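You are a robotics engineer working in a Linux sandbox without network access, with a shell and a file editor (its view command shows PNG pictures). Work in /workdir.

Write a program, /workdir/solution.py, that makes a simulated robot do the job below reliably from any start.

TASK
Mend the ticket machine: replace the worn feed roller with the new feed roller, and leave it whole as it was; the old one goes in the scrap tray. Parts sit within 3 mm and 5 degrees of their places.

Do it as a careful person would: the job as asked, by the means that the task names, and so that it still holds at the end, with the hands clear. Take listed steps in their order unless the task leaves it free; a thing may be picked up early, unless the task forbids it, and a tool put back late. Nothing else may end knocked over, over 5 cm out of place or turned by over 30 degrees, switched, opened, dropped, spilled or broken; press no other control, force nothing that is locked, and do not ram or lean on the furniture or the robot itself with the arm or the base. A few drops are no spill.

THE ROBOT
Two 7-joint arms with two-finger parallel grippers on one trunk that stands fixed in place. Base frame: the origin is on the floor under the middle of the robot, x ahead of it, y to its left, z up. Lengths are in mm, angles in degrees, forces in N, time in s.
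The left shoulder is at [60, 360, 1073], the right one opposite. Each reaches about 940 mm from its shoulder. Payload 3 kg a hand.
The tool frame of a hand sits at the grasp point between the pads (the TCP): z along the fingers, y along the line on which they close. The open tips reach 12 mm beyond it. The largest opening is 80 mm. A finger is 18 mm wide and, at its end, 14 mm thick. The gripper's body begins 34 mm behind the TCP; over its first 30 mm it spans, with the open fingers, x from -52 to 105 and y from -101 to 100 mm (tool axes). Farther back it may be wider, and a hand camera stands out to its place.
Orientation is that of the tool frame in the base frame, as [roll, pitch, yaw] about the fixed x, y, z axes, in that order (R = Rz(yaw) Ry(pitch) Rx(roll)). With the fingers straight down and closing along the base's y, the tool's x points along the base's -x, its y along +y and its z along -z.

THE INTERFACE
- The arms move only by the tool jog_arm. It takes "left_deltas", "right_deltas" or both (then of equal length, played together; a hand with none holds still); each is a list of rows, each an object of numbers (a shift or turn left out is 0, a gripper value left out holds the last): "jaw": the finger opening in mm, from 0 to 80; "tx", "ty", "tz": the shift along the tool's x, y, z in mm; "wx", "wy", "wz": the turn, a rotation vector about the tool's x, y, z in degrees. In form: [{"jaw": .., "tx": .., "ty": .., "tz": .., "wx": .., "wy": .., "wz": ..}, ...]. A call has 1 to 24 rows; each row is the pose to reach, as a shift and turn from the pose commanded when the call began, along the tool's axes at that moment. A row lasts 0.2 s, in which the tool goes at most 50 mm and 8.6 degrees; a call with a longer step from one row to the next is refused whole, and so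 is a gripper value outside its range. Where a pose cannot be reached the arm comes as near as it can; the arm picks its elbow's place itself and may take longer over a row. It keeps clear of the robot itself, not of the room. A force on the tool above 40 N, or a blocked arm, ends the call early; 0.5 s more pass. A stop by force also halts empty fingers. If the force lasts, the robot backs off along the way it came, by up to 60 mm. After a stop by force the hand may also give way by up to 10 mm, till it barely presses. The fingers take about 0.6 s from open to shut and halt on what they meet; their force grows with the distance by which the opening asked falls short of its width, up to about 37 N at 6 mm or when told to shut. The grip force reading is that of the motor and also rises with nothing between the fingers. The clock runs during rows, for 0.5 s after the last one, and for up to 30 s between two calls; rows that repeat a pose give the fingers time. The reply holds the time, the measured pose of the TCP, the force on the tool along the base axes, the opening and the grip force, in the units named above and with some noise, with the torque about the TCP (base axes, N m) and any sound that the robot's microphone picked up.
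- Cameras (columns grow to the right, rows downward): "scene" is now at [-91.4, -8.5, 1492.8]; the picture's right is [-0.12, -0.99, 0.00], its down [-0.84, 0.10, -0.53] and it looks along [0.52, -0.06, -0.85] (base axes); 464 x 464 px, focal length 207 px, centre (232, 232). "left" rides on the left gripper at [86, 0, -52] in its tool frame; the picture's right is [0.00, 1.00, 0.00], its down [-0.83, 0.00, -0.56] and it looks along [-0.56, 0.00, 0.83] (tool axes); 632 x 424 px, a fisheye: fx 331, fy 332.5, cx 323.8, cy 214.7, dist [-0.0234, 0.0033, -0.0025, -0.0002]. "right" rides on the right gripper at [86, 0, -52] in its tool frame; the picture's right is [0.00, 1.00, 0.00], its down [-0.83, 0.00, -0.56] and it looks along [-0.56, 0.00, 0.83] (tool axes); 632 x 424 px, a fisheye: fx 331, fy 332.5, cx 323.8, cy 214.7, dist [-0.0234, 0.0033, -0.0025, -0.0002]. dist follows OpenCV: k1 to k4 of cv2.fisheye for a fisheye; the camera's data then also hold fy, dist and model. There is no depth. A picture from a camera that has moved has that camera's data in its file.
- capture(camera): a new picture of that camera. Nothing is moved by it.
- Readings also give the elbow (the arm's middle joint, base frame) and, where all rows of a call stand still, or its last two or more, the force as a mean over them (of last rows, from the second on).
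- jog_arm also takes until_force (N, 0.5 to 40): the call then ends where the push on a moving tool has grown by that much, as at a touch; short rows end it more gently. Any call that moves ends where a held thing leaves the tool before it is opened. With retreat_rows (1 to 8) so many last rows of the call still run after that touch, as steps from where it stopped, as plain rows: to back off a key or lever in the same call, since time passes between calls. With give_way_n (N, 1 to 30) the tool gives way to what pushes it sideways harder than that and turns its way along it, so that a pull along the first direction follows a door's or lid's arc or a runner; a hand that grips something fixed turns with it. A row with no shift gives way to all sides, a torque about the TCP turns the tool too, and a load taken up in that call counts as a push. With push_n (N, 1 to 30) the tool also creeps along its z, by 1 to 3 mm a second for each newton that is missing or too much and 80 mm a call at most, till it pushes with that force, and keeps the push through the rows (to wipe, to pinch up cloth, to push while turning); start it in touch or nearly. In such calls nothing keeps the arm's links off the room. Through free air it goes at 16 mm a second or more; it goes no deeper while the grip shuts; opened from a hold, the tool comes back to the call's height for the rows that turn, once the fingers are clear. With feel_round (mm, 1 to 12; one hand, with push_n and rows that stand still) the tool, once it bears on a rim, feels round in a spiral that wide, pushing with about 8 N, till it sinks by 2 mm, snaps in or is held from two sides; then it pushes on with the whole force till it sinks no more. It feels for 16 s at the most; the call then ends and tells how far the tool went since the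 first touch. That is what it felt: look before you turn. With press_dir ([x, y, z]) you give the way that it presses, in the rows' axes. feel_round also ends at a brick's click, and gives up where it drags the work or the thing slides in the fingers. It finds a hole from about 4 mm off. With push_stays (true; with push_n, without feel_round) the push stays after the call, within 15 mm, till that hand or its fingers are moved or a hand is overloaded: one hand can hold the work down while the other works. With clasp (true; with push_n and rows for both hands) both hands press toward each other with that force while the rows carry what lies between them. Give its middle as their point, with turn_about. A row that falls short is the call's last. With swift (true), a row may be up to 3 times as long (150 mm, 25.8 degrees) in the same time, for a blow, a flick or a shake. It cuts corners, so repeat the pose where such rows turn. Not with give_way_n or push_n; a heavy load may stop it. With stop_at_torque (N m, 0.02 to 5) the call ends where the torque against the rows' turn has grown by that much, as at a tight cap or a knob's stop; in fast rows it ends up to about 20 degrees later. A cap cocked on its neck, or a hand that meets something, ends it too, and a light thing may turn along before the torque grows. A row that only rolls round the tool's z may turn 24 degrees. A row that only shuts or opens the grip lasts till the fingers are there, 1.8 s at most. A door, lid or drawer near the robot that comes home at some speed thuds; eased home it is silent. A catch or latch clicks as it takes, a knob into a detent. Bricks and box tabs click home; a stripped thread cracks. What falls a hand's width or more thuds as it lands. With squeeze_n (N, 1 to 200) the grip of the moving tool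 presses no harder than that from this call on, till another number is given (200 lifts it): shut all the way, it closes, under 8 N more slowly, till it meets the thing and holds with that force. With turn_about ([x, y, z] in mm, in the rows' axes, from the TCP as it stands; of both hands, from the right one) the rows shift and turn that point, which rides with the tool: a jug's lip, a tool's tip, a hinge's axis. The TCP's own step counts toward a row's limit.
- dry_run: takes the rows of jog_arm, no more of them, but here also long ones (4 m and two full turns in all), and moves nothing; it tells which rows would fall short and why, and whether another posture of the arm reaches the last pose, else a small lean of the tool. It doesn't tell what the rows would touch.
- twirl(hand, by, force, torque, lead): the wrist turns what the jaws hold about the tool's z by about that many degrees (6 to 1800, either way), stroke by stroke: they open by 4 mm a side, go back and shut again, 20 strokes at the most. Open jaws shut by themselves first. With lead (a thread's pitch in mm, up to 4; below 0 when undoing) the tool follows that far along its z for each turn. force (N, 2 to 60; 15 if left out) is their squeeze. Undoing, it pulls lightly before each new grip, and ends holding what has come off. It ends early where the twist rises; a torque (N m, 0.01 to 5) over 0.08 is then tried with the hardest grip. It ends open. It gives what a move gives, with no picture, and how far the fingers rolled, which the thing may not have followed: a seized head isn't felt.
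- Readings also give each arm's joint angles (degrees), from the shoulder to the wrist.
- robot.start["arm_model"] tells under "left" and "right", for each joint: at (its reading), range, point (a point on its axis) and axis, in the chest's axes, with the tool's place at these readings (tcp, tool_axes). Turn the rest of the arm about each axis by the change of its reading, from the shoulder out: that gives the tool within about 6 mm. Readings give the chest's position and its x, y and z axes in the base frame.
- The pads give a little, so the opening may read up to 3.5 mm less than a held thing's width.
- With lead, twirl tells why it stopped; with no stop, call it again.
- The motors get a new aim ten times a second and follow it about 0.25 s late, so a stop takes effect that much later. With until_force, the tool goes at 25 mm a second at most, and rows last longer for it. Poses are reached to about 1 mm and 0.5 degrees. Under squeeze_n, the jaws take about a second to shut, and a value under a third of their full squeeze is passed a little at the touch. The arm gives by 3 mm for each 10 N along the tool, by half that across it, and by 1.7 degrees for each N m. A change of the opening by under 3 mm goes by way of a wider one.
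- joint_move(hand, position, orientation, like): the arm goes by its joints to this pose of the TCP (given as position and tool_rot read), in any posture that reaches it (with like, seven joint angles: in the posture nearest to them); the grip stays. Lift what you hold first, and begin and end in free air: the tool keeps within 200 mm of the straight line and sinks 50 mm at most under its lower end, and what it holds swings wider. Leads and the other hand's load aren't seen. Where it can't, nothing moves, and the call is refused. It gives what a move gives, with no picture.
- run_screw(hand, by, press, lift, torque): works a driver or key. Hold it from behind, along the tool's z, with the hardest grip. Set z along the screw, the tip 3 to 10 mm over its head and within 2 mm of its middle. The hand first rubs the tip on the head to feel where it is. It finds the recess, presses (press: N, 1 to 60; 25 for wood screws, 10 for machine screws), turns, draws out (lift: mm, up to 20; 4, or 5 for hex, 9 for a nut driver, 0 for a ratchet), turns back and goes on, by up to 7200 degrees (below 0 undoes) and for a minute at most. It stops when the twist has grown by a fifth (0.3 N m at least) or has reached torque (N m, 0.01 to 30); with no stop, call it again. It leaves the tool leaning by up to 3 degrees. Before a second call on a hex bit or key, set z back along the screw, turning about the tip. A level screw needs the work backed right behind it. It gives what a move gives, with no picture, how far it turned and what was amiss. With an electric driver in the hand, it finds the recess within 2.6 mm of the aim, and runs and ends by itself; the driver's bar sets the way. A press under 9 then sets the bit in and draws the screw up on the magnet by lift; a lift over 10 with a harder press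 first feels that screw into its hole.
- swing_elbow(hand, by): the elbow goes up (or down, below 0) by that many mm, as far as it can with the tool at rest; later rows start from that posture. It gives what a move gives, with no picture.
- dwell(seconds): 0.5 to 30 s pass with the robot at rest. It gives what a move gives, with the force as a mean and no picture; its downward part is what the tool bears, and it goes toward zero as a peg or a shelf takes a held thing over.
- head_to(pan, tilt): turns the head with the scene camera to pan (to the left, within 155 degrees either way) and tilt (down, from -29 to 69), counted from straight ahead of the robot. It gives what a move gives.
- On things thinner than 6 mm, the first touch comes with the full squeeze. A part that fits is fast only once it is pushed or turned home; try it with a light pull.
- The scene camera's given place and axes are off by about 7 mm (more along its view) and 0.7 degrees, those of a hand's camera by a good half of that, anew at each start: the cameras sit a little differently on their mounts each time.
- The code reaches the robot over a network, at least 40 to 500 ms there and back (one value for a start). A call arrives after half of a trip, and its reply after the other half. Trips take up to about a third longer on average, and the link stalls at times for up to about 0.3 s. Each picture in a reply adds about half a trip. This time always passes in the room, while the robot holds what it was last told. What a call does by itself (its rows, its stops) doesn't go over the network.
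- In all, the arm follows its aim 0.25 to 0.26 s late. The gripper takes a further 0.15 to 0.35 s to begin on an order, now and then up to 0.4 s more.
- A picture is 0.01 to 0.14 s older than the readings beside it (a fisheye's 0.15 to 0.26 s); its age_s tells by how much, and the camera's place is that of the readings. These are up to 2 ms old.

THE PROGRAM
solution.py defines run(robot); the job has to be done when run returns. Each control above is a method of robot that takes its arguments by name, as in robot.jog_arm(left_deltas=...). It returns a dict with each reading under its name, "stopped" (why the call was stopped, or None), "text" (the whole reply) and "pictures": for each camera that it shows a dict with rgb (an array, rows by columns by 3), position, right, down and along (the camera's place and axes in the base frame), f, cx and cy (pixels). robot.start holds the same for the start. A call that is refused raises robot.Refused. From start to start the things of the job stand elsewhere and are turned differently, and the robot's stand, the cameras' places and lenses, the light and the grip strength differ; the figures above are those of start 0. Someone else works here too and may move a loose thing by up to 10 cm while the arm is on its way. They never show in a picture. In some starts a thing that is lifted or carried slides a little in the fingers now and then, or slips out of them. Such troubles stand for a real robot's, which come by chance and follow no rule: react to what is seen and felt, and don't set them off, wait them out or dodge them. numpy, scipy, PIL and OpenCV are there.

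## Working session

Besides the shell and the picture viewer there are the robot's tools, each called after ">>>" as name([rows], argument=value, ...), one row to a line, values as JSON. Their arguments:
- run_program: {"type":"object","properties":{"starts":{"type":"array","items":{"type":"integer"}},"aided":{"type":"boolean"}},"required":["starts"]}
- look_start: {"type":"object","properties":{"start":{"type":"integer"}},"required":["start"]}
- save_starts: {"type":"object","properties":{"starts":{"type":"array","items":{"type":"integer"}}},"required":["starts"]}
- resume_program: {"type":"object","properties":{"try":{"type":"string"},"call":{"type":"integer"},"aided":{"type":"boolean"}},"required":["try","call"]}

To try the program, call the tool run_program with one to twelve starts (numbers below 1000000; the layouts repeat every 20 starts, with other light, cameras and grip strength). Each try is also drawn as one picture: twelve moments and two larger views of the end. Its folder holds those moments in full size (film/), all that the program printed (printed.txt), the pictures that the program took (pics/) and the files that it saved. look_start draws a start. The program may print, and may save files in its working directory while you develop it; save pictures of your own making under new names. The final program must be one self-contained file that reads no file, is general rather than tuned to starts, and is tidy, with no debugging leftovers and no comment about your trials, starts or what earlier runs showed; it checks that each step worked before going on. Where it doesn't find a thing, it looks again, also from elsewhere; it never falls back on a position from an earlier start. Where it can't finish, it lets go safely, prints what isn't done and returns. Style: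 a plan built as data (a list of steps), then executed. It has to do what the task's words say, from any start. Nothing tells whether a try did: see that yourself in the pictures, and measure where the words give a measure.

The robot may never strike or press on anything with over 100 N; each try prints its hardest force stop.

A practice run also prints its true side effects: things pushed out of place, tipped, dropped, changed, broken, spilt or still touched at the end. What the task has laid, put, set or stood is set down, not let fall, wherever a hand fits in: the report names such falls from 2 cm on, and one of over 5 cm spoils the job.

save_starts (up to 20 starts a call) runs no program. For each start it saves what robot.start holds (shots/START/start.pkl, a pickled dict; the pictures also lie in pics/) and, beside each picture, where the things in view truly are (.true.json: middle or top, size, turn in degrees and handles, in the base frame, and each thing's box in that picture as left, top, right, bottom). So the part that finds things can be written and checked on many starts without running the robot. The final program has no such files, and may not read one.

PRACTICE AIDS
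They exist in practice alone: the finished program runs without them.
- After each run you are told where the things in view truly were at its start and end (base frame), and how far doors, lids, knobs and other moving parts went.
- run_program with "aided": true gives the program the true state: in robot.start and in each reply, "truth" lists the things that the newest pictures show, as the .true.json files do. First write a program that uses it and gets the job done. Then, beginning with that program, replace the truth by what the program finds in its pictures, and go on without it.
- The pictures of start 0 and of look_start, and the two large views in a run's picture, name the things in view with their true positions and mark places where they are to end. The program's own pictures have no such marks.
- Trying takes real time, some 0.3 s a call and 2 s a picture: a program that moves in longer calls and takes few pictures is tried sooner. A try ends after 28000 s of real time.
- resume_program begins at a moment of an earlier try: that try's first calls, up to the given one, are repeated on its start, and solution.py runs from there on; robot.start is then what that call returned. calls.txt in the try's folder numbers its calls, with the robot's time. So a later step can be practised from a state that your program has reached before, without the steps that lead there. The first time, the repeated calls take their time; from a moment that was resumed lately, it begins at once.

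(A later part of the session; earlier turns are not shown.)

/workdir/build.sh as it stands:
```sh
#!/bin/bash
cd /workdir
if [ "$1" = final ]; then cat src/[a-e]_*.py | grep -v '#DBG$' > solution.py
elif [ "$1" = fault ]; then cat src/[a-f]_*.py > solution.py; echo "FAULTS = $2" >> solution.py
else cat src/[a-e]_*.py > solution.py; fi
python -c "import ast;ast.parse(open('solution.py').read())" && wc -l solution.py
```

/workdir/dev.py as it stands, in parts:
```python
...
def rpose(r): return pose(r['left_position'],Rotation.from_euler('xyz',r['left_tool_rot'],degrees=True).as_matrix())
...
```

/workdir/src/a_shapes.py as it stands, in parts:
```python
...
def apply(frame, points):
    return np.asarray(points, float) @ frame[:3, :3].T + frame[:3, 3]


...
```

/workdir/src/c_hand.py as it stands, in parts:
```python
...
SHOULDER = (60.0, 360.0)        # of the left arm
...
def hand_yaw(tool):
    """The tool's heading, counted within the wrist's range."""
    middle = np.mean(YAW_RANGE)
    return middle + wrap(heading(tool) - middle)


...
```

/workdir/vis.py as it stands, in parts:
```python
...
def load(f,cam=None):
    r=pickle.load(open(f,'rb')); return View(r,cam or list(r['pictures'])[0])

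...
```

```bash
cd /workdir && cat src/b_vision.py src/c_hand.py
```

```text
# ---------------------------------------------------------------- pictures

def ramp(values, low, high):
    return np.clip((values - low) / (high - low), 0, 1)


def camera_pose(picture):
    axes = np.array([picture['right'], picture['down'], picture['along']], float).T
    return pose(picture['position'], Rotation.from_matrix(axes).as_matrix())


class View:
    """A picture, with the pose of what carries its camera, the camera's pose on that, and what is in front of it."""

    def __init__(self, picture, carrier, mount, foreground=()):
        self.rgb = picture['rgb'].astype(np.float32)
        self.focal = np.array([picture['f'], picture.get('fy', picture['f'])])
        self.centre, self.dist = np.array([picture['cx'], picture['cy']]), picture.get('dist')
        self.carrier, self.mount, self.foreground = carrier, mount, list(foreground)
        r, g, b = np.moveaxis(cv2.GaussianBlur(self.rgb, (0, 0), 0.6), -1, 0)
        total = r + g + b + 20
        green = ramp((g - r) / total, 0.05, 0.11) * ramp((g - b) / total, -0.01, 0.03)
        red = ramp((r - 2 * g + b) / total, 0.1, 0.2)
        wood = ramp((g - b) / total, 0.07, 0.14) * ramp((r - g) / total, 0, 0.04) * (1 - red)
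        grey = 1 - ramp(np.hypot(r - g, g - b) / total, 0.08, 0.13)
        light = ramp(np.log(total / np.percentile(total, 90)), -0.95, -0.35)
        self.cues = {'green': green, 'red': red, 'wood': wood, 'grey': grey, 'pale': grey * light,
                     'dark': grey * (1 - light), 'tan': grey * light * ramp((r - b) / total, 0, 0.04)}

    @property
    def frame(self):
        return self.carrier @ self.mount

    @property
    def eye(self):
        return self.frame[:3, 3]

    def project(self, points, mount=None):
        local = apply(inv(self.frame if mount is None else self.carrier @ mount), points)
        if self.dist is None:
            return local[:, :2] / np.maximum(local[:, 2:], 1e-6) * self.focal + self.centre
        radius = np.maximum(norm(local[:, :2], axis=1), 1e-9)
        angle = np.arctan2(radius, local[:, 2])
        bent = angle * np.polyval([*self.dist[::-1], 1], angle ** 2)
        return local[:, :2] * (bent / radius)[:, None] * self.focal + self.centre

    def contains(self, pixels, margin=3):
        height, width = self.rgb.shape[:2]
        inside = np.all((pixels > margin) & (pixels < (width - margin, height - margin)), axis=1)
        return inside & (norm(pixels - self.centre, axis=1) < 0.52 * width)

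    def sample(self, image, pixels):
        return map_coordinates(image, [pixels[..., 1], pixels[..., 0]], order=1, mode='nearest')

    def hidden(self, points, scene=()):
        """Which points lie out of the picture, or behind the foreground or the scene's solids."""
        reach, _ = cast(self.eye, unit(points - self.eye), [*self.foreground, *scene])
        return (reach < norm(points - self.eye, axis=1) - 0.5) | ~self.contains(self.project(points))

    def edges(self, pixels, normals, look, reach):
        """How far along each normal an edge of that look lies, and how strong it is."""
        steps = np.arange(-reach - 2, reach + 2.01, 0.5)
        line = pixels[:, None] + steps[:, None] * normals[:, None]
        across = (normals[:, ::-1] * (-1, 1))[:, None]
        colours = np.stack([np.mean([self.sample(self.rgb[..., c], line + k * across) for k in (-1, 0, 1)], 0)
                            for c in range(3)], -1)
        fall = -2 * gaussian_filter1d(colours, 1.5, axis=1, order=1, mode='nearest')
        slope = norm(fall, axis=-1) if look == 'any' else fall @ LOOKS[look]
        near = slope * np.exp(-0.5 * (steps / (0.9 * reach)) ** 2)
        rows, peak = np.arange(len(pixels)), np.argmax(near[:, 3:-3], axis=1) + 3
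        for _ in range(2):
            peak += np.argmax([slope[rows, peak + k] for k in (-1, 0, 1)], axis=0) - 1
        a, b, c = (slope[rows, peak + k] for k in (-1, 0, 1))
        found = steps[peak] + 0.25 * np.clip((a - c) / np.minimum(a - 2 * b + c, -1e-6), -1, 1)
        return found, np.where((b >= a) & (b >= c), b, 0)


# The mix of red, green and blue that falls off from a solid to what lies around it.
LOOKS = {'green': (-0.8, 1, -0.2), 'red': (0.6, -1.2, 0.6), 'steel': (-1, 0, 1), 'white': (0, 0, 1),
         'black': (-0.33, -0.33, -0.33), 'rubber': (-0.8, -0.2, 0)}


# ---------------------------------------------------------------- finding things
# A pattern lists (cue, weight, height, rectangles); a rectangle is (x0, x1, y0, y1) in the thing's frame.

def mirrored(x0, x1, y0, y1):
    return [(x0, x1, y0, y1), (-x1, -x0, y0, y1)]


def machine_pattern(seats):
    pattern = [('pale', 0.3, DECK, [(-38, -16, -68, 68), (16, 50, -68, 34)]),
               ('pale', -0.3, DECK, [(-54, -44, -68, 68), (-38, 50, 74, 84), (-38, 50, -84, -74)]),
               ('pale', 0.1, 36, [(68, 96, -38, 38)])]
    for name, seat in SEATS.items():
        y = seat[1, 3]
        pattern.append(('green', 0.3, 20, [(-15, 15, y - 7, y + 7)]) if name in seats
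                       else ('dark', 0.3, 3, [(-12, 12, y - 4, y + 4)]))
    return pattern


def roller_pattern(cue):
    return [(cue, 0.7, 0, [(-6, 6, -36, 36)]), (cue, -0.7, 0, mirrored(10, 15, -36, 36)),
            ('pale', 0.15, 0, [(-6, 6, 60, 65)]), ('pale', 0.15, 0, [(-4, 4, 39, 44), (-4, 4, -44, -39)]),
            (cue, -0.3, 0, mirrored(5, 9, 45, 58) + mirrored(5, 9, -58, -45))]


TRAY_PATTERN = [('red', 1, 18, [(-30, 30, -77, 77)]),
                ('red', -1, 18, mirrored(38, 46, -77, 77) + [(-30, 30, 85, 93), (-30, 30, -93, -85)])]
CLIP_PATTERN = [('green', 1, 0, [(-15, 15, -7, 7)]),
                ('green', -0.5, 0, mirrored(24, 30, -10, 10) + [(-15, 15, 18, 24), (-15, 15, -24, -18)])]


def plan_grid(centre, radius, height, cell):
    steps = np.arange(-radius, radius + cell / 2, cell)
    x, y = np.meshgrid(centre[0] + steps, centre[1] + steps, indexing='ij')
    return np.stack([x, y, np.full_like(x, height)], -1)


def flatten(views, cues, grid, scene=()):
    """Each cue as it would lie on a grid of points: its mean over the views that see a point."""
    points = grid.reshape(-1, 3)
    sights = [(view, view.project(points), ~view.hidden(points, scene)) for view in views]
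    count = np.maximum(sum(seen * 1 for *_, seen in sights), 1)
    return {cue: np.float32(sum(view.sample(view.cues[cue], pixels) * seen for view, pixels, seen in sights) / count)
            .reshape(grid.shape[:2]) for cue in cues}


def search(views, pattern, centre, radius, yaws, heights, scene=(), cell=3.0):
    """The scores and upright poses of a pattern's best few matches within a radius, the best first."""
    extent = int(max(np.hypot(max(map(abs, r[:2])), max(map(abs, r[2:])))
                     for *_, rectangles in pattern for r in rectangles) / cell) + 1
    grid, offsets = plan_grid(centre, radius + extent * cell, 0, cell), plan_grid((0, 0), extent * cell, 0, cell)
    cues, rises = {cue for cue, *_ in pattern}, {rise for _, _, rise, _ in pattern}
    maps = {height + rise: flatten(views, cues, grid + (0, 0, height + rise), scene)
            for height in heights for rise in rises}
    peaks = []
    for yaw in yaws:
        x, y, _ = np.moveaxis(apply(turn('z', -yaw), offsets), -1, 0)
        masks = [sum(ramp(np.minimum(x - x0, x1 - x), -cell / 2, cell / 2)
                     * ramp(np.minimum(y - y0, y1 - y), -cell / 2, cell / 2) for x0, x1, y0, y1 in rectangles)
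                 for *_, rectangles in pattern]
        for height in heights:
            score = sum(weight * cv2.matchTemplate(maps[height + rise][cue], np.float32(mask / mask.sum()), cv2.TM_CCORR)
                        for (cue, weight, rise, _), mask in zip(pattern, masks))
            summits = np.argwhere((score == maximum_filter(score, 7)) & (score > 0.1))
            peaks += [(score[i, j], *grid[i + extent, j + extent, :2], height, yaw) for i, j in summits]
    best = []
    for score, x, y, z, yaw in sorted(peaks, reverse=True)[:500]:
        if len(best) < 3 and all(norm(frame[:2, 3] - (x, y)) > 20 for _, frame in best):
            best.append((score, shift(x, y, z) @ turn('z', yaw)))
    return best


def match_outline(view, solids, frame, others, reach):
    """The outline's points that should show, with the edge found near each: its place, normal and strength."""
    scene, eye, matches = [(solids, frame), *others, *view.foreground], view.eye, []
    for solid in solids:
        if solid.look is None:
            continue
        points, normals = solid.outline(apply(inv(frame), eye))
        world, outward = apply(frame, points), normals @ frame[:3, :3].T
        pixels, distance = view.project(world), norm(world - eye, axis=1)
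        shown = view.contains(pixels, reach) & (cast(eye, unit(world - 0.9 * outward - eye), scene)[1] == solid)
        for step in (0.3, 1.2):
            behind, what = cast(eye, unit(world + step * outward - eye), scene)
            shown &= (behind > distance - 2) & np.array([getattr(s, 'look', None) != solid.look for s in what], bool)
        if shown.any():
            across = unit(view.project(world + 0.1 * outward) - pixels)[shown]
            found, strength = view.edges(pixels[shown], across, solid.look, reach)
            trust = (strength > 2) * (0.3 if solid.look == 'steel' else 1.0)
            matches.append(np.c_[points[shown], pixels[shown] + found[:, None] * across, across, trust])
    return np.vstack(matches) if matches else np.zeros((0, 8))


def fit(views, solids, guess, spread, others=(), reaches=(12, 6, 3, 2), axes=np.eye(3), calibrate=False):
    """Fits a thing's outline to the views, from a guess with the given spread along and about the axes.

    Returns its pose and the share of its outline that lies on edges. With calibrate, the hand camera's
    place on its mount is fitted too, and left in the views.
    """
    spread = np.r_[spread, np.array([4, 4, 4, 0.5, 0.5, 0.5]) * calibrate]
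    free, mount, pivot = np.flatnonzero(spread), views[0].mount, pose(guess[:3, 3], axes)
    state, share = np.zeros(12), 0.0

    def placed(values):
        return pivot @ from_vector(values[:6]) @ inv(pivot) @ guess

    def misses(values):
        frame, moved = placed(values), mount @ from_vector(values[6:])
        return np.concatenate([np.sum((view.project(apply(frame, m[:, :3]), moved) - m[:, 3:5]) * m[:, 5:7], 1)
                               for view, m in zip(views, matches)])

    for reach in reaches:
        matches = [match_outline(view, solids, placed(state), others, reach) for view in views]
        trust = np.concatenate([m[:, 7] for m in matches])
        if np.count_nonzero(trust) < 12:
            return guess, 0.0
        miss = misses(state)
        slopes = np.stack([(misses(state + 1e-3 * np.eye(12)[k]) - miss) / 1e-3 for k in free], 1)
        stiffness, step = 1 / spread[free] ** 2, np.zeros(len(free))
        for scale in np.geomspace(reach, max(reach / 5, 0.5), 10):
            weights = trust / (1 + ((miss + slopes @ step) / scale) ** 2)
            step = -np.linalg.solve(slopes.T @ (slopes * weights[:, None]) + np.diag(stiffness),
                                    slopes.T @ (weights * miss) + stiffness * state[free])
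        state[free] += step
        share = np.mean((trust > 0) & (np.abs(miss + slopes @ step) < 1.3))
        for view in views:
            view.mount = mount @ from_vector(state[6:])
    return placed(state), share


def hollowness(views, frame, side, scene):
    """How much darker than its rim the middle of a clip's top (side 1) or bottom (-1) shows; None if unseen."""
    along, z = np.linspace(-11, 11, 9), side * CLIP_SIZE[2]
    middle = apply(frame, [(x, y, z) for x in along for y in (-3, 0, 3)])
    rim = apply(frame, [(x, y, z) for x in along for y in (-6.8, 6.8)])
    contrasts = []
    for view in views:
        facing = side * frame[:3, 2] @ unit(view.eye - middle.mean(0))
        if facing > 0.3 and view.hidden(middle, scene).mean() < 0.5:
            inner, outer = (np.median(view.sample(view.rgb[..., 1], view.project(points))) for points in (middle, rim))
            contrasts.append(np.log((outer + 1) / (inner + 1)))
    return np.mean(contrasts) if contrasts else None


# ---------------------------------------------------------------- the hand

YAW_RANGE = (-245.0, 55.0)      # of the left hand with its fingers down
SHOULDER = (60.0, 360.0)        # of the left arm


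class Setback(Exception):
    """An attempt went wrong, but another may work."""


class Stuck(Exception):
    """A step can't be done."""


def hand_yaw(tool):
    """The tool's heading, counted within the wrist's range."""
    middle = np.mean(YAW_RANGE)
    return middle + wrap(heading(tool) - middle)


def between(start, end, share):
    """A tool pose part of the way from one to another, turning the way that the wrist can."""
    def split(tool):
        yaw = hand_yaw(tool)
        return np.r_[tool[:3, 3], to_vector(turn('z', -yaw) @ tool @ DOWN)[3:], yaw]

    values = (1 - share) * split(start) + share * split(end)
    return pose(values[:3]) @ turn('z', values[6]) @ from_vector(np.r_[0, 0, 0, values[3:6]]) @ DOWN


def stages(start, end, length, angle):
    """Tool poses from one to another, no farther apart than that length and angle."""
    halfway = to_vector(inv(start) @ between(start, end, 0.5))
    count = int(2 * max(norm(halfway[:3]) / length, norm(halfway[3:]) / angle)) + 1
    return [between(start, end, (k + 1) / count) for k in range(count)]


class Hand:
    def __init__(self, robot, side):
        self.robot, self.side, self.reply = robot, side, robot.start
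        self.aim, self.sound = self.pose, ''
        self.mount = inv(self.pose) @ camera_pose(robot.start['pictures'][side])

    def reading(self, name):
        return self.reply[f'{self.side}_{name}']

    @property
    def pose(self):
        axes = Rotation.from_euler('xyz', self.reading('tool_rot'), degrees=True).as_matrix()
        return pose(self.reading('position'), axes)

    @property
    def gap(self):
        return self.reading('finger_gap')

    @property
    def is_twisted(self):
        return abs(self.reading('joint angles')[2]) > 45

    def is_at(self, tool):
        miss = to_vector(inv(tool) @ self.pose)
        return norm(miss[:3]) < 5 and norm(miss[3:]) < 3

    def untwist(self):
        """Brings the elbow back to a posture like the first. The hand must be in free air."""
        with suppress(self.robot.Refused):
            self.reply = self.robot.joint_move(
                hand=self.side, position=self.reading('position'), orientation=self.reading('tool_rot'),
                like=self.robot.start[f'{self.side}_joint angles'])
        self.aim = self.pose
        log('  ! untwist', self.reading('joint angles'))  #DBG

    def play(self, poses, jaw=None, **options):
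        """One call through the poses. Tells whether it ran to its end."""
        rows = [dict(zip(('tx', 'ty', 'tz', 'wx', 'wy', 'wz'), to_vector(inv(self.aim) @ tool).tolist()))
                for tool in poses]
        if jaw is not None:
            rows[0]['jaw'] = jaw
        try:
            self.reply = self.robot.jog_arm(**{f'{self.side}_deltas': rows}, **options)
        except self.robot.Refused as refusal:
            raise Setback(f'a move was refused ({refusal})') from refusal
        ended, self.sound = not self.reply['stopped'] and self.is_at(poses[-1]), str(self.reply.get('heard') or self.sound)
        log('   jog', len(rows), jaw, options, 't', self.reply['time'], 'at', self.pose[:3, 3], round(hand_yaw(self.pose), 1), 'err', to_vector(inv(poses[-1]) @ self.pose), 'F', self.reading('force'), 'gap', self.gap, self.reply['stopped'] or '', self.reply.get('heard', ''))  #DBG
        # The next rows start from the last aim, which the arm misses a little: half of that is made up for.
        self.aim = between(poses[-1], self.pose, 0.5) if ended and 'push_n' not in options else self.pose
        return ended

    def move(self, *waypoints, step=45.0, jaw=None, **options):
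        """Goes straight through the waypoints and rests there. Tells whether it got there."""
        poses = [tool for start, end in zip((self.aim, *waypoints), waypoints)
                 for tool in stages(start, end, step, 7.5)]
        poses.append(poses[-1])
        return all(self.play(poses[k:k + 20], jaw, **options) for k in range(0, len(poses), 20))

    def set_jaw(self, jaw):
        self.play([self.aim] * 4, jaw)

    def push_down(self, force, **options):
        self.play([self.aim] * 6, push_n=force, press_dir=(-self.aim[2, :3]).tolist(), **options)

    def look(self):
        reply = self.robot.capture(camera=self.side)
        self.count = getattr(self, 'count', -1) + 1  #DBG
        pickle.dump({**self.reply, **reply, 'mount': self.mount}, open(f'v{self.count:02d}.pkl', 'wb')); log('   view', self.count)  #DBG
        self.truth = reply.get('truth', [])  #DBG
        return View(reply['pictures'][self.side], self.pose, self.mount, [(hand_solids(self.gap), self.pose)])

    def viewpoint(self, target, yaw, pitch, distance):
        """The tool pose from which the camera looks at the target, down at that pitch and from that distance."""
        camera = pose(target) @ turn('z', yaw) @ turn('y', pitch - CAMERA_PITCH) @ DOWN @ pose(axes=self.mount[:3, :3])
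        return camera @ shift(z=-distance) @ inv(self.mount)
```

```bash
cd /workdir && cat src/d_things.py
```

```text
# ---------------------------------------------------------------- what is known of the things

LYING = (5, 5, 0, 0, 0, 3)          # spreads of a guess: of a thing on a known level,
SET_DOWN = (4, 4, 1, 2, 2, 4)       # of one that the hand has let go,
ANYHOW = (5, 5, 5, 6, 6, 6)         # of one that may lie in any way,
GRIPPED = (4, 0.5, 3, 1, 6, 1)      # and, in the tool's axes, of one between the fingers

# Ways in which a part may have moved in the fingers
SLIDES = (np.eye(4), shift(x=6), shift(x=-6), shift(z=5), turn('y', 14), turn('y', -14))
SWINGS = tuple(turn('y', side * angle) for angle in (28, 42, 56, 70, 84) for side in (1, -1))


class Thing:
    """Something with a shape and a pose. It may ride on a holder: the machine or the hand."""
    yaws, heights, stances, spread = range(-90, 90, 6), (0,), (np.eye(4),), LYING

    def __init__(self, name, solids, pattern=None, outline=None):
        self.name, self.solids, self.pattern, self.outline = name, solids, pattern, outline or solids
        self.holder, self.local = None, None

    @property
    def pose(self):
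        return self.local if self.holder is None else self.holder.pose @ self.local

    @property
    def place(self):
        return self.pose[:3, 3]

    def put(self, frame, holder=None):
        self.holder, self.local = holder, frame if holder is None else inv(holder.pose) @ frame


class Machine(Thing):
    yaws, heights = range(-45, 46, 5), (AXLE_HEIGHT,)


# A part offers its grips as (tool pose, cost, opening, width), and its ways of lying or sitting as (pose, cost).

class Clip(Thing):
    yaws, heights, spread = range(0, 180, 15), range(10, 80, 10), ANYHOW
    stances = (np.eye(4), turn('x', 90), *(turn('z', yaw) @ turn('y', 90) for yaw in (0, 45, 90, 135)))

    def __init__(self, side):
        super().__init__(f'{side} clip', CLIP, CLIP_PATTERN)
        self.side, self.seat = side, SEATS[side]

    def grips(self):
        """Across its length if possible. A tipped clip is gripped askew, so that the hand can stand it up."""
        top, grips = self.pose[:3, 2], []
        tilts, backs = ((0, -10, 10), (5.5, 8)) if lean(top) < 20 else (range(-45, 46, 5), (5.5, 8, 11))
        for k, sign, tilt, back in itertools.product((0, 1), (1, -1), tilts, backs):
            if abs(self.pose[2, k]) < 0.5:
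                tool = upright(self.place, sign * self.pose[:3, k]) @ turn('y', tilt) @ DOWN @ shift(z=-back)
                askew = np.degrees(np.arccos(np.clip(-tool[:3, 2] @ top, -1, 1)))
                cost, width = 8 * k + (sign < 0) + 0.25 * askew + 1.2 * back, 2 * CLIP_SIZE[k]
                grips += [(tool, cost + extra, width + play, width) for play, extra in ((16, 0), (8, 4), (5, 8))]
        return grips

    def in_seat(self):
        return [(self.seat, 0), (self.seat @ turn('z', 180), 1)]

    def lying(self):
        """Upright, or else rolled about the line on which the fingers close."""
        axis = self.local[1, :3]
        return [(from_vector(np.r_[0, 0, 0, angle * axis]), 0.3 * abs(angle) + 15 * (25 < abs(angle) < 70))
                for angle in range(-120, 121, 5)]


class Roller(Thing):
    yaws, heights, spread = range(0, 360, 6), (8, 19, 30, 40, 50, 60), ANYHOW
    stances = tuple(turn('z', yaw) @ turn('x', slope) for yaw in (0, 180) for slope in (0, -12, 12))
    seat = np.eye(4)

    def grips(self):
        """Round the rubber, if possible with the camera over the gear. In a tight spot an end will do."""
        frame, grips = upright(self.place, self.pose[:3, 1]), []
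        holds = [(along, 0.04 * abs(along), 2 * ROLLER_RADIUS) for along in (0, 8, 16, 24, 33, -12, -24, -33)]
        holds += [(62, 9, 15), (-54, 9, 6)]
        slants = [(0, 5, 0), (0, 8, 4), *((pitch, 8, 9) for pitch in (-35, -20, 20, 35))]
        for (along, cost, width), (pitch, back, extra), roll, yaw in itertools.product(
                holds, slants, (0, -3, 3, -6, 6, -9, 9, -12, 12, -16, 16, -21, 21), (-90, 90)):
            tool = frame @ shift(y=along) @ turn('y', roll) @ turn('x', pitch) @ turn('z', yaw) @ DOWN @ shift(z=-back)
            cost += extra + 6 * (yaw > 0)
            grips += [(tool, cost, width + 8, width), (tool, cost + 5, width + 5, width)]
        return grips

    def in_seat(self):
        return [(turn('y', roll), 0) for roll in range(0, 360, 3)]

    def lying(self):
        """Level, or else with one end down if it hangs in the fingers."""
        return [(turn('x', slope) @ way, abs(slope)) for slope in (0, -25, 25, -50, 50) for way, _ in self.in_seat()]
```

```bash
cd /workdir && sed -n 1,330p src/e_job.py
```

```text
# ---------------------------------------------------------------- the job

USUAL_DESK = 780.0      # a first guess at the desk's height
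HOVER = 40.0            # how far short of a grip the hand stops to look
ATTEMPTS = 9            # at one step
ROUNDS = 3              # through the whole plan


class Job:
    def __init__(self, robot):
        self.robot, self.hand = robot, Hand(robot, 'left')
        self.machine, self.cradle = Machine('ticket machine', MACHINE), Thing('cradle', CRADLE)
        self.tray = Thing('scrap tray', TRAY, TRAY_PATTERN, TRAY_OUTLINE)
        self.clips = [Clip(side) for side in SEATS]
        self.worn = Roller('worn roller', WORN_ROLLER, roller_pattern('tan'))
        self.new = Roller('new roller', NEW_ROLLER, roller_pattern('dark'))
        self.things = [self.machine, self.cradle, self.tray, *self.clips, self.worn, self.new]
        self.desk, self.desk_views = USUAL_DESK, []
        self.opening, self.width, self.blocked = 80.0, 0.0, []

    def thing(self, name):
        return next(thing for thing in self.things if thing.name == name)

    def riders(self, holder):
        return [thing for thing in self.things if thing.holder is holder]

    def scene(self, *without):
        return [(thing.solids, thing.pose) for thing in self.things if thing.local is not None and thing not in without]

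    def tell(self, thing):  #DBG
        key = 'clip' if 'clip' in thing.name else thing.name.replace('roller', 'feed')  #DBG
        mid = apply(thing.pose, {'ticket machine': (35, 0, -7), 'scrap tray': (0, 0, 11)}.get(thing.name, (0, 5 * isinstance(thing, Roller), 0)))  #DBG
        t = sorted((t for t in self.hand.truth if key in t['name'] and 'centre' in t), key=lambda t: norm(t['centre'] - mid))  #DBG
        return f"{thing.name} {mid.round(1)} yaw {heading(thing.pose):.1f} lean {lean(thing.pose[:3, 1 if isinstance(thing, Roller) else 2]):.0f}" + (f" TRUE off {(mid - t[0]['centre']).round(1)} yaw {t[0]['yaw']} tilt {t[0]['tilt']}" if t else '')  #DBG

    # ------------------------------------------------------------ moving

    def obstacles(self, *without):
        desk = Box((-3000, -3000, 0), (3000, 3000, self.desk))
        return [*self.scene(*self.riders(self.hand), *without), ([desk], np.eye(4))]

    def check_hold(self):
        for part in self.riders(self.hand):
            if self.hand.gap < 0.4 * self.width:
                part.put(part.pose)
                raise Setback(f'the {part.name} is not in the fingers')

    def move(self, *waypoints, **options):
        """A move that must reach its end."""
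        self.hand.move(*waypoints, **options)
        self.check_hold()
        if not self.hand.is_at(waypoints[-1]):
            self.blocked.append(waypoints[-1])
            raise Setback('the hand did not get where it should')

    def rise(self):
        self.hand.move(shift(z=max(self.desk + 230 - self.hand.aim[2, 3], 0)) @ self.hand.aim, step=20)

    def ease_arm(self):
        if self.hand.is_twisted:
            self.rise()
            self.hand.untwist()
            self.check_hold()

    def travel(self, goal, jaw=None):
        """Takes the hand to the goal, rising over what is in the way."""
        load = [apply(part.local, skin(part.solids)) for part in self.riders(self.hand)]
        body = np.vstack([skin([*hand_solids(jaw or self.hand.gap), CAMERA_BODY]), *load])
        obstacles, margin = self.obstacles(), 9 if load else 15
        line = [self.hand.aim, *stages(self.hand.aim, goal, 20 if load else 35, 7)]
        rises = [next(rise for rise in itertools.count(0, 6)
                      if clearances(apply(shift(z=rise) @ tool, body), obstacles).min() > margin) for tool in line]
        rises = maximum_filter(rises, 3)
        self.move(*(shift(z=rise) @ tool for rise, tool in zip(rises, line)), goal, jaw=jaw)

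    def wariness(self, tool):
        """A cost for a tool pose that is like one where the hand was blocked."""
        return sum(14 / (1 + (norm(tool[:3, 3] - other[:3, 3]) / 15) ** 2 + (norm(tool[:3, 2] - other[:3, 2]) / 0.15) ** 2
                         + (norm(np.cross(tool[:3, 1], other[:3, 1])) / 0.4) ** 2) for other in self.blocked)

    def roomiest(self, choices, *without, most_lean=47):
        """The best of (tool pose, cost, opening, ...) choices, and how near the hand then comes to anything."""
        obstacles, best = self.obstacles(*without), (np.inf, None, -np.inf)
        bodies = {opening: skin([*hand_solids(opening), CAMERA_BODY]) for opening in {c[2] for c in choices}}
        rated = [(choice[1] + 0.04 * tilt + 0.004 * abs(yaw + 80) + self.wariness(choice[0]), choice)
                 for choice in choices for tilt, yaw in [(lean(-choice[0][:3, 2]), hand_yaw(choice[0]))]
                 if tilt < most_lean and YAW_RANGE[0] < yaw < YAW_RANGE[1]]
        for cost, choice in sorted(rated, key=lambda pair: pair[0]):
            if cost >= best[0]:
                break
            body = apply(choice[0], bodies[choice[2]])
            for points in (body[::13], body):       # a few points often rule it out
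                room = clearances(points, obstacles)
                total = cost + np.sum(np.maximum(5 - room, 0) ** 2 / 8 + 12 * np.maximum(1 - room, 0))
                if total >= best[0]:
                    break
            else:
                best = total, choice, room.min()
        log('  roomiest', round(best[0], 1), round(best[2], 1), best[1] and (round(lean(-best[1][0][:3, 2])), round(hand_yaw(best[1][0])), best[1][1:]))  #DBG
        return best[1:]

    # ------------------------------------------------------------ looking

    def look_at(self, target, yaw, pitch, distance):
        self.travel(self.hand.viewpoint(target, yaw, pitch, distance), jaw=None if self.riders(self.hand) else 80)
        return self.hand.look()

    def look_over(self, x, y):
        """Two views of the desk from high up."""
        self.ease_arm()
        return [self.look_at((x, y + aside, self.desk), 0, 90, 330) for aside in (-75, 75)]

    def look_round(self, target, yaw=0):
        """Three close views: from above, from the front and from the left."""
        distance = np.clip(245 - (target[2] - self.desk), 190, 235)
        return [self.look_at(target, yaw + side, pitch, distance) for side, pitch in ((0, 90), (0, 42), (-90, 58))]

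    def fitted(self, thing, views, guess, spread, **options):
        """The pose of the thing, with all that rides on it, as fitted to the views, and the share that fits."""
        riders = self.riders(thing)
        solids = [*thing.outline, *(solid.moved(*part.local[:3, 3]) for part in riders for solid in part.outline)]
        return fit(views, solids, guess, spread, self.scene(thing, *riders), **options)

    def confirm(self, thing, views, spread=LYING, **options):
        """Whether the thing shows about where it is thought to be. If so, its pose is brought up to date."""
        frame, share = self.fitted(thing, views, thing.pose, spread, **options)
        change = to_vector(inv(thing.pose) @ frame)  #DBG
        if share > 0.45:
            thing.put(frame, thing.holder)
        log('  measure', round(share, 2), 'change', change, self.tell(thing))  #DBG
        return share > 0.45

    def spot(self, thing, views, near, radius, heights=None):
        """Searches the views for the thing. If it shows, its pose is set."""
        pattern = thing.pattern or machine_pattern([clip.side for clip in self.clips if clip.holder is thing])
        heights = [self.desk + height for height in thing.heights] if heights is None else heights
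        others = self.scene(thing, *self.riders(thing))
        matches = search(views, pattern, near, radius, thing.yaws, heights, others, 3.0 if radius > 50 else 2.0)
        fits = [(*self.fitted(thing, views, guess @ stance, thing.spread, reaches=(12, 8, 4, 2, 2)), score)
                for score, guess in matches if score > 0.6 * matches[0][0] for stance in thing.stances]
        frame, share, score = max(fits, key=lambda f: f[1] + 0.5 * f[2], default=(None, 0, 0))
        if share < 0.45:
            log('  ! spot failed', thing.name, [(round(f[1], 2), round(float(f[2]), 2)) for f in fits])  #DBG
            return False
        if isinstance(thing, Clip):
            top, bottom = (hollowness(views, frame, side, others) for side in (1, -1))
            log('  ! hollow', top, bottom)  #DBG
            if (0.15 if top is None else top) > (0.15 if bottom is None else bottom):
                frame = frame @ turn('x', 180)
            if frame[:3, 0] @ thing.pose[:3, 0] < 0:
                frame = frame @ turn('z', 180)
        thing.put(frame)
        log('  ! spot', round(share, 2), round(float(score), 2), self.tell(thing), np.array([f[1] for f in fits]))  #DBG
        return True

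    def find(self, thing, near):
        """Looks for the thing round a place, then farther out, and measures it from close by."""
        for aside in ((0, 0), (60, 190), (0, -190), (-130, 40), (0, 380)):
            x, y = near[:2] + aside
            views = self.look_over(x, y)
            self.desk_views = [*self.desk_views[-2:], *views]
            for other in (self.machine, self.tray):
                if other is not thing and other.local is not None and not self.confirm(other, views):
                    self.spot(other, views, other.place, 120)
            if self.spot(thing, views, (x, y), 170):
                heights = thing.place[2] + np.array([-8, 0, 8] if thing.spread is ANYHOW else [0])
                if self.spot(thing, self.look_round(thing.place), thing.place, 18, heights):
                    return
        raise Stuck(f'the {thing.name} cannot be found')

    def locate(self, thing, views, spread=LYING):
        """Brings the thing's pose up to date from the views, or else looks for it."""
        if not self.confirm(thing, views, spread):
            self.find(thing, thing.place)

    def approach(self, thing, goal, jaw=None):
        """Goes to a tool pose given in the thing's frame and makes sure that the thing is still there."""
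        self.travel(thing.pose @ goal, jaw)
        view, before = self.hand.look(), thing.pose
        self.check_grip(view)
        if not self.confirm(thing, [view]):
            self.find(thing, thing.place)
            if np.abs(to_vector(inv(before) @ thing.pose)).max() > 3:
                raise Setback(f'the {thing.name} has moved')
            self.travel(thing.pose @ goal, jaw)

    def check_grip(self, view):
        """Measures how a held part lies in the fingers, where it may have slid or swung."""
        for part in self.riders(self.hand):
            tool, fits = self.hand.pose, []
            for slides in (SLIDES, SWINGS):
                fits += [self.fitted(part, [view], tool @ slide @ part.local, GRIPPED, axes=tool[:3, :3]) for slide in slides]
                frame, share = max(fits, key=lambda f: f[1] + 0.1 * (f is fits[0]))
                if share > 0.6:
                    break
            change = to_vector(part.local @ inv(part.pose) @ frame @ inv(part.local))  #DBG
            if share > 0.4:
                part.put(frame, self.hand)
            log('  measure', round(share, 2), 'change', change, 'held', self.tell(part))  #DBG

    def free_place(self):
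        """A patch of bare desk, well away from the edge, the machine and anything unknown."""
        cell, origin = 4.0, self.machine.place
        grid = plan_grid(origin + (0, 200, 0), 300, self.desk, cell)
        wood = np.max([flatten([view], ['wood'], grid)['wood'] for view in self.desk_views], 0) > 0.3
        zenith = origin + (0, 0, 1e5)
        covers = cast(zenith, unit(grid.reshape(-1, 3) - zenith), self.scene(*self.riders(self.hand)))[0]
        covered = np.isfinite(covers).reshape(wood.shape)
        harmless = wood | maximum_filter(covered, 13) | (grid[..., 0] < origin[0])
        harmless = cv2.morphologyEx(np.uint8(harmless), cv2.MORPH_CLOSE, np.ones((5, 5)))
        room, elbow_room = (cell * cv2.distanceTransform(np.uint8(mask), cv2.DIST_L2, 5)
                            for mask in (wood & ~covered, harmless))
        distance = norm(grid - apply(self.machine.pose, (35, 0, -AXLE_HEIGHT)), axis=-1)
        cost = 0.5 * distance + 10 * np.maximum(70 - room, 0) + 4 * np.maximum(125 - elbow_room, 0)
        cost += 3 * np.maximum(350 - norm(grid[..., :2] - SHOULDER, axis=-1), 0)
        cost += sum(np.maximum(100 - norm(grid[..., :2] - tool[:2, 3], axis=-1), 0) for tool in self.blocked)
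        cost[(room < 35) | (distance < 190)] = np.inf
        best = np.unravel_index(np.argmin(cost), cost.shape)
        log('  free place', grid[best], room[best], elbow_room[best])  #DBG
        if np.isinf(cost[best]):
            raise Stuck('there is no free place on the desk')
        return grid[best]

    # ------------------------------------------------------------ handling

    def pick(self, part):
        choice, _ = self.roomiest(part.grips(), part)
        if choice is None:
            raise Stuck(f'the {part.name} cannot be gripped')
        tool, _, self.opening, self.width = choice
        base = part.holder or part
        grip = inv(base.pose) @ tool
        self.approach(base, grip @ shift(z=-HOVER), self.opening)
        self.move(base.pose @ grip @ shift(z=-20), step=20, until_force=8)
        self.move(base.pose @ grip, step=4, until_force=8)
        self.hand.set_jaw(0)
        if abs(self.hand.gap - self.width) > 4:
            self.hand.set_jaw(self.opening)
            self.blocked.append(tool)
            part.put(part.pose)
            raise Setback(f'the fingers did not shut on the {part.name}')
        part.put(part.pose, self.hand)
        self.move(shift(z=8) @ self.hand.aim, shift(z=24) @ self.hand.aim, step=4)
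        self.check_grip(self.hand.look())

    def holding(self, goals, most_lean=47):
        """The best of (pose, cost) goals for the held part, and the room that it leaves the opened hand."""
        part, = self.riders(self.hand)
        choice, room = self.roomiest([(goal @ inv(part.local), cost, self.opening) for goal, cost in goals], most_lean=most_lean)
        return None if choice is None else choice[0] @ part.local, room

    def release(self, part):
        self.hand.set_jaw(self.opening)
        part.put(part.pose)
        self.move(self.hand.aim @ shift(z=-HOVER), step=12)

    def lower(self, part, goal):
        """Lowers the held part onto what is under it, and lets go."""
        tool = goal @ inv(part.local)
        if self.hand.move(shift(z=5) @ tool, step=5, until_force=3):
            self.hand.move(shift(z=-5) @ tool, step=0.7, until_force=2)
        self.check_hold()
        log('  down', round(part.place[2] - goal[2, 3], 1))  #DBG
        if part.place[2] - goal[2, 3] > 8:
            self.blocked.append(tool)
            raise Setback(f'the {part.name} met something on its way down')
        self.release(part)
        self.locate(part, [self.hand.look()], SET_DOWN)

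    def lay_on_desk(self, part):
        place, points, goals = self.free_place(), skin(part.solids), []
        for yaw, (way, cost) in itertools.product((0, 45, 90, -45, 180, 225, 270, 135), part.lying()):
            frame = turn('z', yaw) @ way
            goals.append((pose(place - (0, 0, apply(frame, points)[:, 2].min())) @ frame, cost + 3 * (yaw > 90 and isinstance(part, Roller))))
        goal, _ = self.holding(goals)
        if goal is None:
            raise Stuck(f'the {part.name} cannot be laid down')
        self.travel(shift(z=25) @ goal @ inv(part.local))
        self.check_grip(self.hand.look())
        self.lower(part, goal)

    def lay_in_tray(self, part):
        middle = shift(0, -5, TRAY_FLOOR + ROLLER_RADIUS)
        goal, room = self.holding([(self.tray.pose @ turn('z', yaw) @ middle @ way, cost)
                                   for yaw in (0, 180) for way, cost in part.in_seat()])
        if room < -1.5:     # held the wrong way for this: it has to be gripped anew
            return self.lay_on_desk(part)
        way = inv(self.tray.pose) @ goal
        self.approach(self.tray, shift(z=30) @ way @ inv(part.local))
        self.lower(part, self.tray.pose @ way)

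    def fit_in(self, part):
        goal, room = self.holding([(self.machine.pose @ way, cost) for way, cost in part.in_seat()], most_lean=18)
        if room > 0.5:
            way = inv(self.machine.pose) @ goal
            self.approach(self.machine, shift(z=30) @ way @ inv(part.local))
            goal, room = self.holding([(self.machine.pose @ way, 0)], most_lean=20)
        if room <= 0.5:     # held the wrong way for this: it has to be gripped anew
            return self.lay_on_desk(part)
        tool, is_clip = goal @ inv(part.local), isinstance(part, Clip)
        self.move(shift(z=10 if is_clip else 19) @ tool, step=5, until_force=6)
        self.hand.sound = ''
        self.hand.move(shift(z=-3) @ tool, step=2, until_force=3)
        self.check_hold()
        log('  after touch', apply(inv(self.machine.pose), part.place) - way[:3, 3])  #DBG
        if part.place[2] - goal[2, 3] > 2.5:
            self.hand.push_down(8, feel_round=3)
        else:
            self.hand.push_down(8)
        self.check_hold()
        log('  after feel', apply(inv(self.machine.pose), part.place) - way[:3, 3])  #DBG
        if part.place[2] - goal[2, 3] > 3:
            raise Setback(f'the {part.name} did not go home')
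        self.release(part)
        if is_clip and not self.hand.sound.endswith('snap'):
            self.press_home(part)
        self.check_seat(part, [self.hand.look()])

    def press_home(self, clip):
        """Presses on the clip with the shut finger tips."""
        log('  ! press', self.hand.sound)  #DBG
        tool = pose(clip.place + (0, 0, CLIP_SIZE[2] + 12), self.hand.aim[:3, :3])
        self.move(shift(z=8) @ tool, jaw=0)
        self.hand.move(shift(z=-4) @ tool, step=1.5, until_force=3)
        self.hand.push_down(9)
        self.move(shift(z=24) @ self.hand.aim, step=8)
        log('  ! pressed', self.hand.sound)  #DBG
```

```bash
cd /workdir && sed -n 331,700p src/e_job.py; cat src/f_fault.py
```

```text
    def check_seat(self, part, views):
        """Makes the part one with the machine if it shows in its seat; else measures where it is."""
        part.put(self.machine.pose @ part.seat, self.machine)
        self.confirm(self.machine, views)
        frame, share = self.fitted(part, views, part.pose, (1, 1, 5, 3, 3, 2), axes=self.machine.pose[:3, :3])
        offset = to_vector(inv(part.pose) @ frame)
        log('  seat', round(share, 2), offset, self.tell(part))  #DBG
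        if share < 0.45 or np.abs(offset).max() > 2.5:
            log('  ! not seated?', round(share, 2), offset)  #DBG
            part.put(part.pose)
            self.find(part, part.place)
            if self.near_seat(part):
                part.put(self.machine.pose @ part.seat, self.machine)

    # ------------------------------------------------------------ where parts are to end

    def near_seat(self, part):
        local = inv(self.machine.pose @ part.seat) @ part.pose
        slope = lean(local[:3, 2]) if isinstance(part, Clip) else lean(local[[0, 2, 1], 1])
        return norm(local[:3, 3]) < 2.5 and slope < 4

    def on_desk(self, part):
        return part.holder is None and part.place[2] < self.desk + 18 and norm(part.place - self.machine.place) > 150

    def in_tray(self, part):
        ends = apply(inv(self.tray.pose) @ part.pose, [(0, -55, 0), (0, 65, 0)])
        return part.holder is None and np.all(np.abs(ends) < (30, 79, TRAY_FLOOR + ROLLER_RADIUS + 5))

    def in_machine(self, part):
        return part.holder is self.machine

    # ------------------------------------------------------------ the steps

    def find_machine(self):
        """Finds the machine, and with it the desk's height and how the hand's camera sits on its mount."""
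        if self.machine.local is not None:
            return
        Hand(self.robot, 'right').move(shift(400, -520, 1150) @ DOWN)
        picture, pattern = self.robot.start['pictures']['scene'], machine_pattern(SEATS)
        view, heights = View(picture, np.eye(4), camera_pose(picture)), [USUAL_DESK + AXLE_HEIGHT]
        matches = search([view], pattern, (480, 0), 400, range(-30, 31, 10), heights, cell=4)
        for x, y in [*(guess[:2, 3] for _, guess in matches[:1]), (450, -150), (450, 150), (450, -400)]:
            self.desk_views = self.look_over(x + 20, y + 185)
            matches = search(self.desk_views[:1], pattern, (x, y), 200, Machine.yaws, heights)
            if matches and matches[0][0] > 0.6 and self.calibrate(matches[0][1]):
                return
        raise Stuck('the ticket machine cannot be found')

    def calibrate(self, guess):
        views = [self.desk_views[0], *self.look_round(guess[:3, 3], heading(guess))]
        solids = [*MACHINE, *WORN_ROLLER, *(solid.moved(*seat[:3, 3]) for seat in SEATS.values() for solid in CLIP)]
        frame, share = fit(views, solids, guess, (8, 8, 8, 0, 0, 5), reaches=(14, 8, 4, 2, 2), calibrate=True)
        if share > 0.45:
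            self.machine.put(frame)
            for part in (*self.clips, self.worn):
                part.put(frame @ part.seat, self.machine)
            self.hand.mount = self.desk_views[1].mount = views[0].mount
            self.desk = frame[2, 3] - AXLE_HEIGHT
            log('  measure', round(share, 2), 'change', to_vector(inv(guess) @ frame), self.tell(self.machine))  #DBG
        return share > 0.45

    def find_beside_machine(self, name, height):
        thing, beside = self.thing(name), self.machine.place + (30, 150, 0)
        if thing.local is None and not self.spot(thing, self.desk_views, beside, 200, [self.desk + height]):
            self.find(thing, beside)
        if thing is self.new and self.cradle.local is None and abs(thing.place[2] - self.desk - height) < 5:
            thing.put(shift(*thing.place[:2], self.desk + height) @ turn('z', heading(thing.pose)))
            self.confirm(thing, self.desk_views)
            self.cradle.put(thing.pose)

    def take_off(self, name):
        if not self.in_machine(self.new):
            self.bring(name, 'desk')

    def bring(self, name, where):
        """Brings a part to the desk, the tray or the machine, and tries again till it is seen to be there."""
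        part = self.thing(name)
        put, is_there = {'desk': (self.lay_on_desk, self.on_desk), 'tray': (self.lay_in_tray, self.in_tray),
                         'machine': (self.fit_in, self.in_machine)}[where]
        self.blocked, upset = [], False
        for _ in range(ATTEMPTS):
            try:
                if upset:
                    self.recover(part)
                    upset = False
                if is_there(part):
                    return
                if part.holder is not self.hand:
                    self.ease_arm()
                    self.pick(part)
                put(part)
            except Setback as setback:
                log('  ! setback', setback)  #DBG
                print(f'{setback}: trying again')
                upset = True
        if upset or not is_there(part):
            raise Stuck(f'the {name} did not get to the {where}')

    def recover(self, part):
        """Gets the hand clear, and looks where the part is unless it is still held."""
        if part.holder is self.hand:
            self.move(shift(z=20) @ self.hand.aim, step=5)
        else:
            self.hand.move(self.hand.aim @ shift(z=-HOVER), step=12)
            self.find(part.holder or part, part.place)

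    def inspect(self):
        """Looks at the finished work from several sides, and leaves the hand high over the desk."""
        views = self.look_round(self.machine.place, heading(self.machine.pose))
        self.locate(self.machine, views)
        for part in (*self.clips, self.new):
            self.check_seat(part, views)
        views = [self.look_at(self.tray.place, 0, 90, 235), *self.look_over(*self.tray.place[:2])]
        self.locate(self.tray, views)
        self.locate(self.worn, views, SET_DOWN)
        for part in (*self.clips, self.new, self.worn):
            if not (self.in_tray(part) if part is self.worn else self.in_machine(part)):
                raise Setback(f'the {part.name} is not in its place')

    def let_go(self):
        """Sets a held part down, on a free place or else where the hand is, and lifts the hand clear."""
        for part in self.riders(self.hand):
            with suppress(Setback, Stuck):
                self.lay_on_desk(part)
        with suppress(Setback):
            for part in self.riders(self.hand):
                self.hand.move(shift(z=self.desk - part.place[2]) @ self.hand.aim, step=1.5, until_force=3)
                self.release(part)
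        with suppress(Setback):
            self.rise()


# A step that finds its work done already passes, so the plan can be gone through again.
PLAN = [
    ('find the ticket machine', Job.find_machine),
    ('find the scrap tray', Job.find_beside_machine, 'scrap tray', 0),
    ('find the new roller', Job.find_beside_machine, 'new roller', CRADLE_HEIGHT),
    ('take the gear side clip off', Job.take_off, 'gear side clip'),
    ('take the far side clip off', Job.take_off, 'far side clip'),
    ('lay the worn roller in the scrap tray', Job.bring, 'worn roller', 'tray'),
    ('fit the new roller', Job.bring, 'new roller', 'machine'),
    ('put the far side clip back', Job.bring, 'far side clip', 'machine'),
    ('put the gear side clip back', Job.bring, 'gear side clip', 'machine'),
    ('see that every part is in its place', Job.inspect),
]


def run(robot):
    job, left_to_do = Job(robot), []
    for _ in range(ROUNDS):
        left_to_do = list(PLAN)
        try:
            for title, action, *arguments in PLAN:
                log(title)  #DBG
                action(job, *arguments)
                left_to_do.pop(0)
            print('Done: the new roller is clipped in, and the worn one is in the scrap tray.')
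            return
        except Setback as setback:
            log('  ! ROUND', setback)  #DBG
            print(f'Setback: {setback}.')
        except (Stuck, robot.Refused) as trouble:
            log('  ! STUCK', trouble)  #DBG
            print(f'Stopped: {trouble}.')
            break
    job.let_go()
    print(f'Not done: {"; ".join(title for title, *_ in left_to_do)}.')


# ------------- test rig (practice only): self-made faults
import random
_rng = random.Random(os.urandom(8))
_travel, _approach, _init = Job.travel, Job.approach, Job.__init__
def _newinit(self, robot):
    _init(self, robot)
    self.faults = [_rng.choice(g) for g in FAULTS]
    self.carries = {}
    log('  ! faults', self.faults); print('faults', self.faults)
def _drop(self, part):
    self.hand.set_jaw(min(self.hand.gap + 14, 80)); self.hand.move(shift(z=25) @ self.hand.aim); self.hand.set_jaw(0)
    log('  ! injected drop', part.name, part.place)
    part.put(shift(z=-25) @ part.pose); raise Setback('injected drop')
def _newtravel(self, goal, jaw=None):
    for part in self.riders(self.hand):
        n = self.carries[part.name] = self.carries.get(part.name, 0) + 1
        for f in self.faults:
            if f[0] in ('drop', 'tip') and f[1] == part.name and f[2] == n:
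                self.faults.remove(f)
                if f[0] == 'drop':
                    mid = between(self.hand.aim, goal, _rng.uniform(*f[3]))
                    mid[2, 3] = max(self.hand.aim[2, 3], goal[2, 3])
                    _travel(self, mid)
                else:
                    low = min(self.hand.aim, goal, key=lambda t: t[2, 3]).copy(); low[2, 3] = self.desk + f[4]
                    _travel(self, low @ turn('y', f[3]))
                _drop(self, part)
    _travel(self, goal, jaw)
def _newapproach(self, thing, goal, jaw=None):
    n = self.carries['@' + thing.name] = self.carries.get('@' + thing.name, 0) + 1
    for f in self.faults:
        if f[0] == 'belief' and f[1] == thing.name and f[2] == n:
            a, r = _rng.uniform(*f[3]), _rng.uniform(30, 100)
            d = shift(r * np.cos(np.radians(a)), r * np.sin(np.radians(a)))
            thing.put(d @ thing.pose @ turn('z', _rng.uniform(-20, 20)))
            log('  ! injected belief', thing.name, d[:2, 3])
    _approach(self, thing, goal, jaw)
Job.__init__, Job.travel, Job.approach = _newinit, _newtravel, _newapproach
```

```bash
cd /workdir && cat t11.py digest.py sh.sh t10.py && ls runs | tail -30 && ls runs/014_start20 | head -20
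```

```text
from dev import *
for d in sys.argv[1:]:
    for f in sorted(glob.glob(f'runs/{d}/v*.pkl')):
        r=pickle.load(open(f,'rb')); T=rpose(r)
        print(f[-7:-4],T[:3,3].round(),round(heading(T)),round(lean(-T[:3,2])),r['left_joint angles'],r['left_elbow'])
import sys,re,glob,numpy as np
for d in sorted(sum((glob.glob('runs/'+a+'*') for a in sys.argv[1:]),[]),key=lambda d:(d[:8],int(d.split('start')[1]))):
    print('==',d); view=0
    try: L=open(d+'/log.txt').read().split('\n')
    except Exception: continue
    for l in L:
        if l.startswith('   view'): view=int(l.split()[1]); continue
        show=False
        if l.startswith('  measure'):
            sh=float(l.split()[1]); m=re.search(r'TRUE off \[(.*?)\]',l); c=re.search(r'change \[(.*?)\]',l)
            off=np.array(m.group(1).split(),float) if m else np.zeros(3); ch=np.array(c.group(1).split(),float)
            show=sh<0.5 or abs(off).max()>2.8 or (abs(ch).max()>3.5 and view>5)
        elif l.startswith('   jog'):
            m=re.search(r'gap (\S+) (.*)',l); rest=m.group(2)
            show=('stopped' in rest and 'as much as was asked' not in rest and 'it sank and bears' not in rest) or 'thud' in rest
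            if show: l=l[:40]+' ... '+l[l.index(' F '):]
        elif l.startswith(('  after','  roomiest','  in hand','  free','  down','  seat')): show=False
        elif l.startswith('  !'): show=view>4 or 'fail' in l
        if show: print(f'v{view}',re.sub(r' +',' ',l)[:210])
#!/bin/bash
awk "/view $2\$/,/view $3\$/" /workdir/runs/$1/log.txt | tr -s ' ' | sed "s/(left hand): the force on the tool changed.*asked/touch/; s/; the commanded pose is now the measured one//; s/; the commanded pose now lies on.*got//; s/err \[[^]]*\]//; s/'press_dir': \[[^]]*\]//; s/\[np.float.*//" | cut -c1-${4:-200}
from dev import *
ims=[]
for d in sys.argv[2:]:
    r,ids=d.split(':')
    for i in ids.split(','):
        v=ld(f'runs/{r}/v{int(i):02d}.pkl'); ims.append((255*(v.rgb[:,:,::-1]/255.)**0.6).astype(np.uint8))
grid(ims,int(sys.argv[1]))
011_start11
011_start12
011_start13
011_start14
011_start15
011_start16
011_start17
011_start18
011_start19
011_start9
012_start3
013_start12
013_start13
013_start8
013_start9
014_start20
014_start21
014_start22
014_start23
015_start0
015_start1
015_start2
015_start3
016_start0
017_start0
017_start2
017_start3
017_start4
017_start5
017_start6
calls.txt
film
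film.png
log.txt
pics
printed.txt
solution.py
v00.pkl
v01.pkl
v02.pkl
v03.pkl
v04.pkl
v05.pkl
v06.pkl
v07.pkl
v08.pkl
v09.pkl
v10.pkl
v11.pkl
v12.pkl
```

```bash
cd /workdir && cat dev.py && cat > t16.py <<'E'
from dev import *
for d in sorted(glob.glob('runs/01[0134]_*')):
    out=[]
    for f in sorted(glob.glob(d+'/v*.pkl')):
        r=pickle.load(open(f,'rb')); T=rpose(r)
        fl=apply(T,(0,0,-207)); q=r['left_joint angles']
        az=-np.degrees(np.arctan2(fl[1]-360,fl[0]-60))
        out.append((norm(fl[:2]-SHOULDER),fl[2],q[0]-az,q[1],q[2],q[3],q[4],q[5],q[6]-az-hand_yaw(T)))
    if out:
        o=np.array(out); print(d[5:],o.min(0).round().astype(int).tolist(),o.max(0).round().astype(int).tolist())
E
./build.sh && python t16.py; python - <<'E'
import pickle
s=pickle.load(open('/workdir/shots/0/start.pkl','rb'))
for j in s['arm_model']['left']['joints'] if 'joints' in s['arm_model']['left'] else s['arm_model']['left']: print(j)
E
```

```text
import json,glob,sys,time
exec(open('/workdir/src/a_shapes.py').read()+open('/workdir/src/b_vision.py').read())
def rpose(r): return pose(r['left_position'],Rotation.from_euler('xyz',r['left_tool_rot'],degrees=True).as_matrix())
def ld(f,mount=None):
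    r=pickle.load(open(f,'rb')); p=r['pictures']['left']; T=rpose(r)
    if mount is None: mount=r.get('mount',inv(T)@camera_pose(p))
    v=View(p,T,mount,[(hand_solids(r['left_finger_gap']),T)]); v.r=r; return v
def truth(r,name): return [t for t in r['truth'] if name in t['name']]
def draw(v,scene,sc=2,box=None):
    im=(255*(v.rgb[:,:,::-1]/255.)**0.6).astype(np.uint8); im=cv2.resize(im,None,fx=sc,fy=sc,interpolation=cv2.INTER_CUBIC)
    for k,(solids,T) in enumerate(scene):
        m=match_outline(v,solids,T,scene[:k]+scene[k+1:],2)
        for u,w,t in zip(v.project(apply(T,m[:,:3])),m[:,3:5],m[:,7]):
            cv2.circle(im,tuple(np.round(((u+.5)*sc-.5)*16).astype(int)),18,(0,255,255) if t>0 and norm(u-w)<1.3 else (0,0,255),-1,cv2.LINE_AA,4)
    if box: im=im[box[1]*sc:box[3]*sc,box[0]*sc:box[2]*sc]
    return im
def grid(ims,cols,out='a.png'):
    while len(ims)%cols: ims.append(ims[0]*0)
    cv2.imwrite(out,np.vstack([np.hstack(ims[i:i+cols]) for i in range(0,len(ims),cols)]))
def ph(T): return np.r_[T[:3,3],heading(T)].round(1)
CAMERA = pose((86.4, 0, -52.3), [[0, -0.827, -0.5622], [1, 0, 0], [0, -0.5622, 0.827]])
1170 solution.py
at
range
point
axis
slides
tcp
tool_axesTraceback (most recent call last):
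  File "/workdir/t16.py", line 8, in <module>
    out.append((norm(fl[:2]-SHOULDER),fl[2],q[0]-az,q[1],q[2],q[3],q[4],q[5],q[6]-az-hand_yaw(T)))
                            ^^^^^^^^
NameError: name 'SHOULDER' is not defined
```

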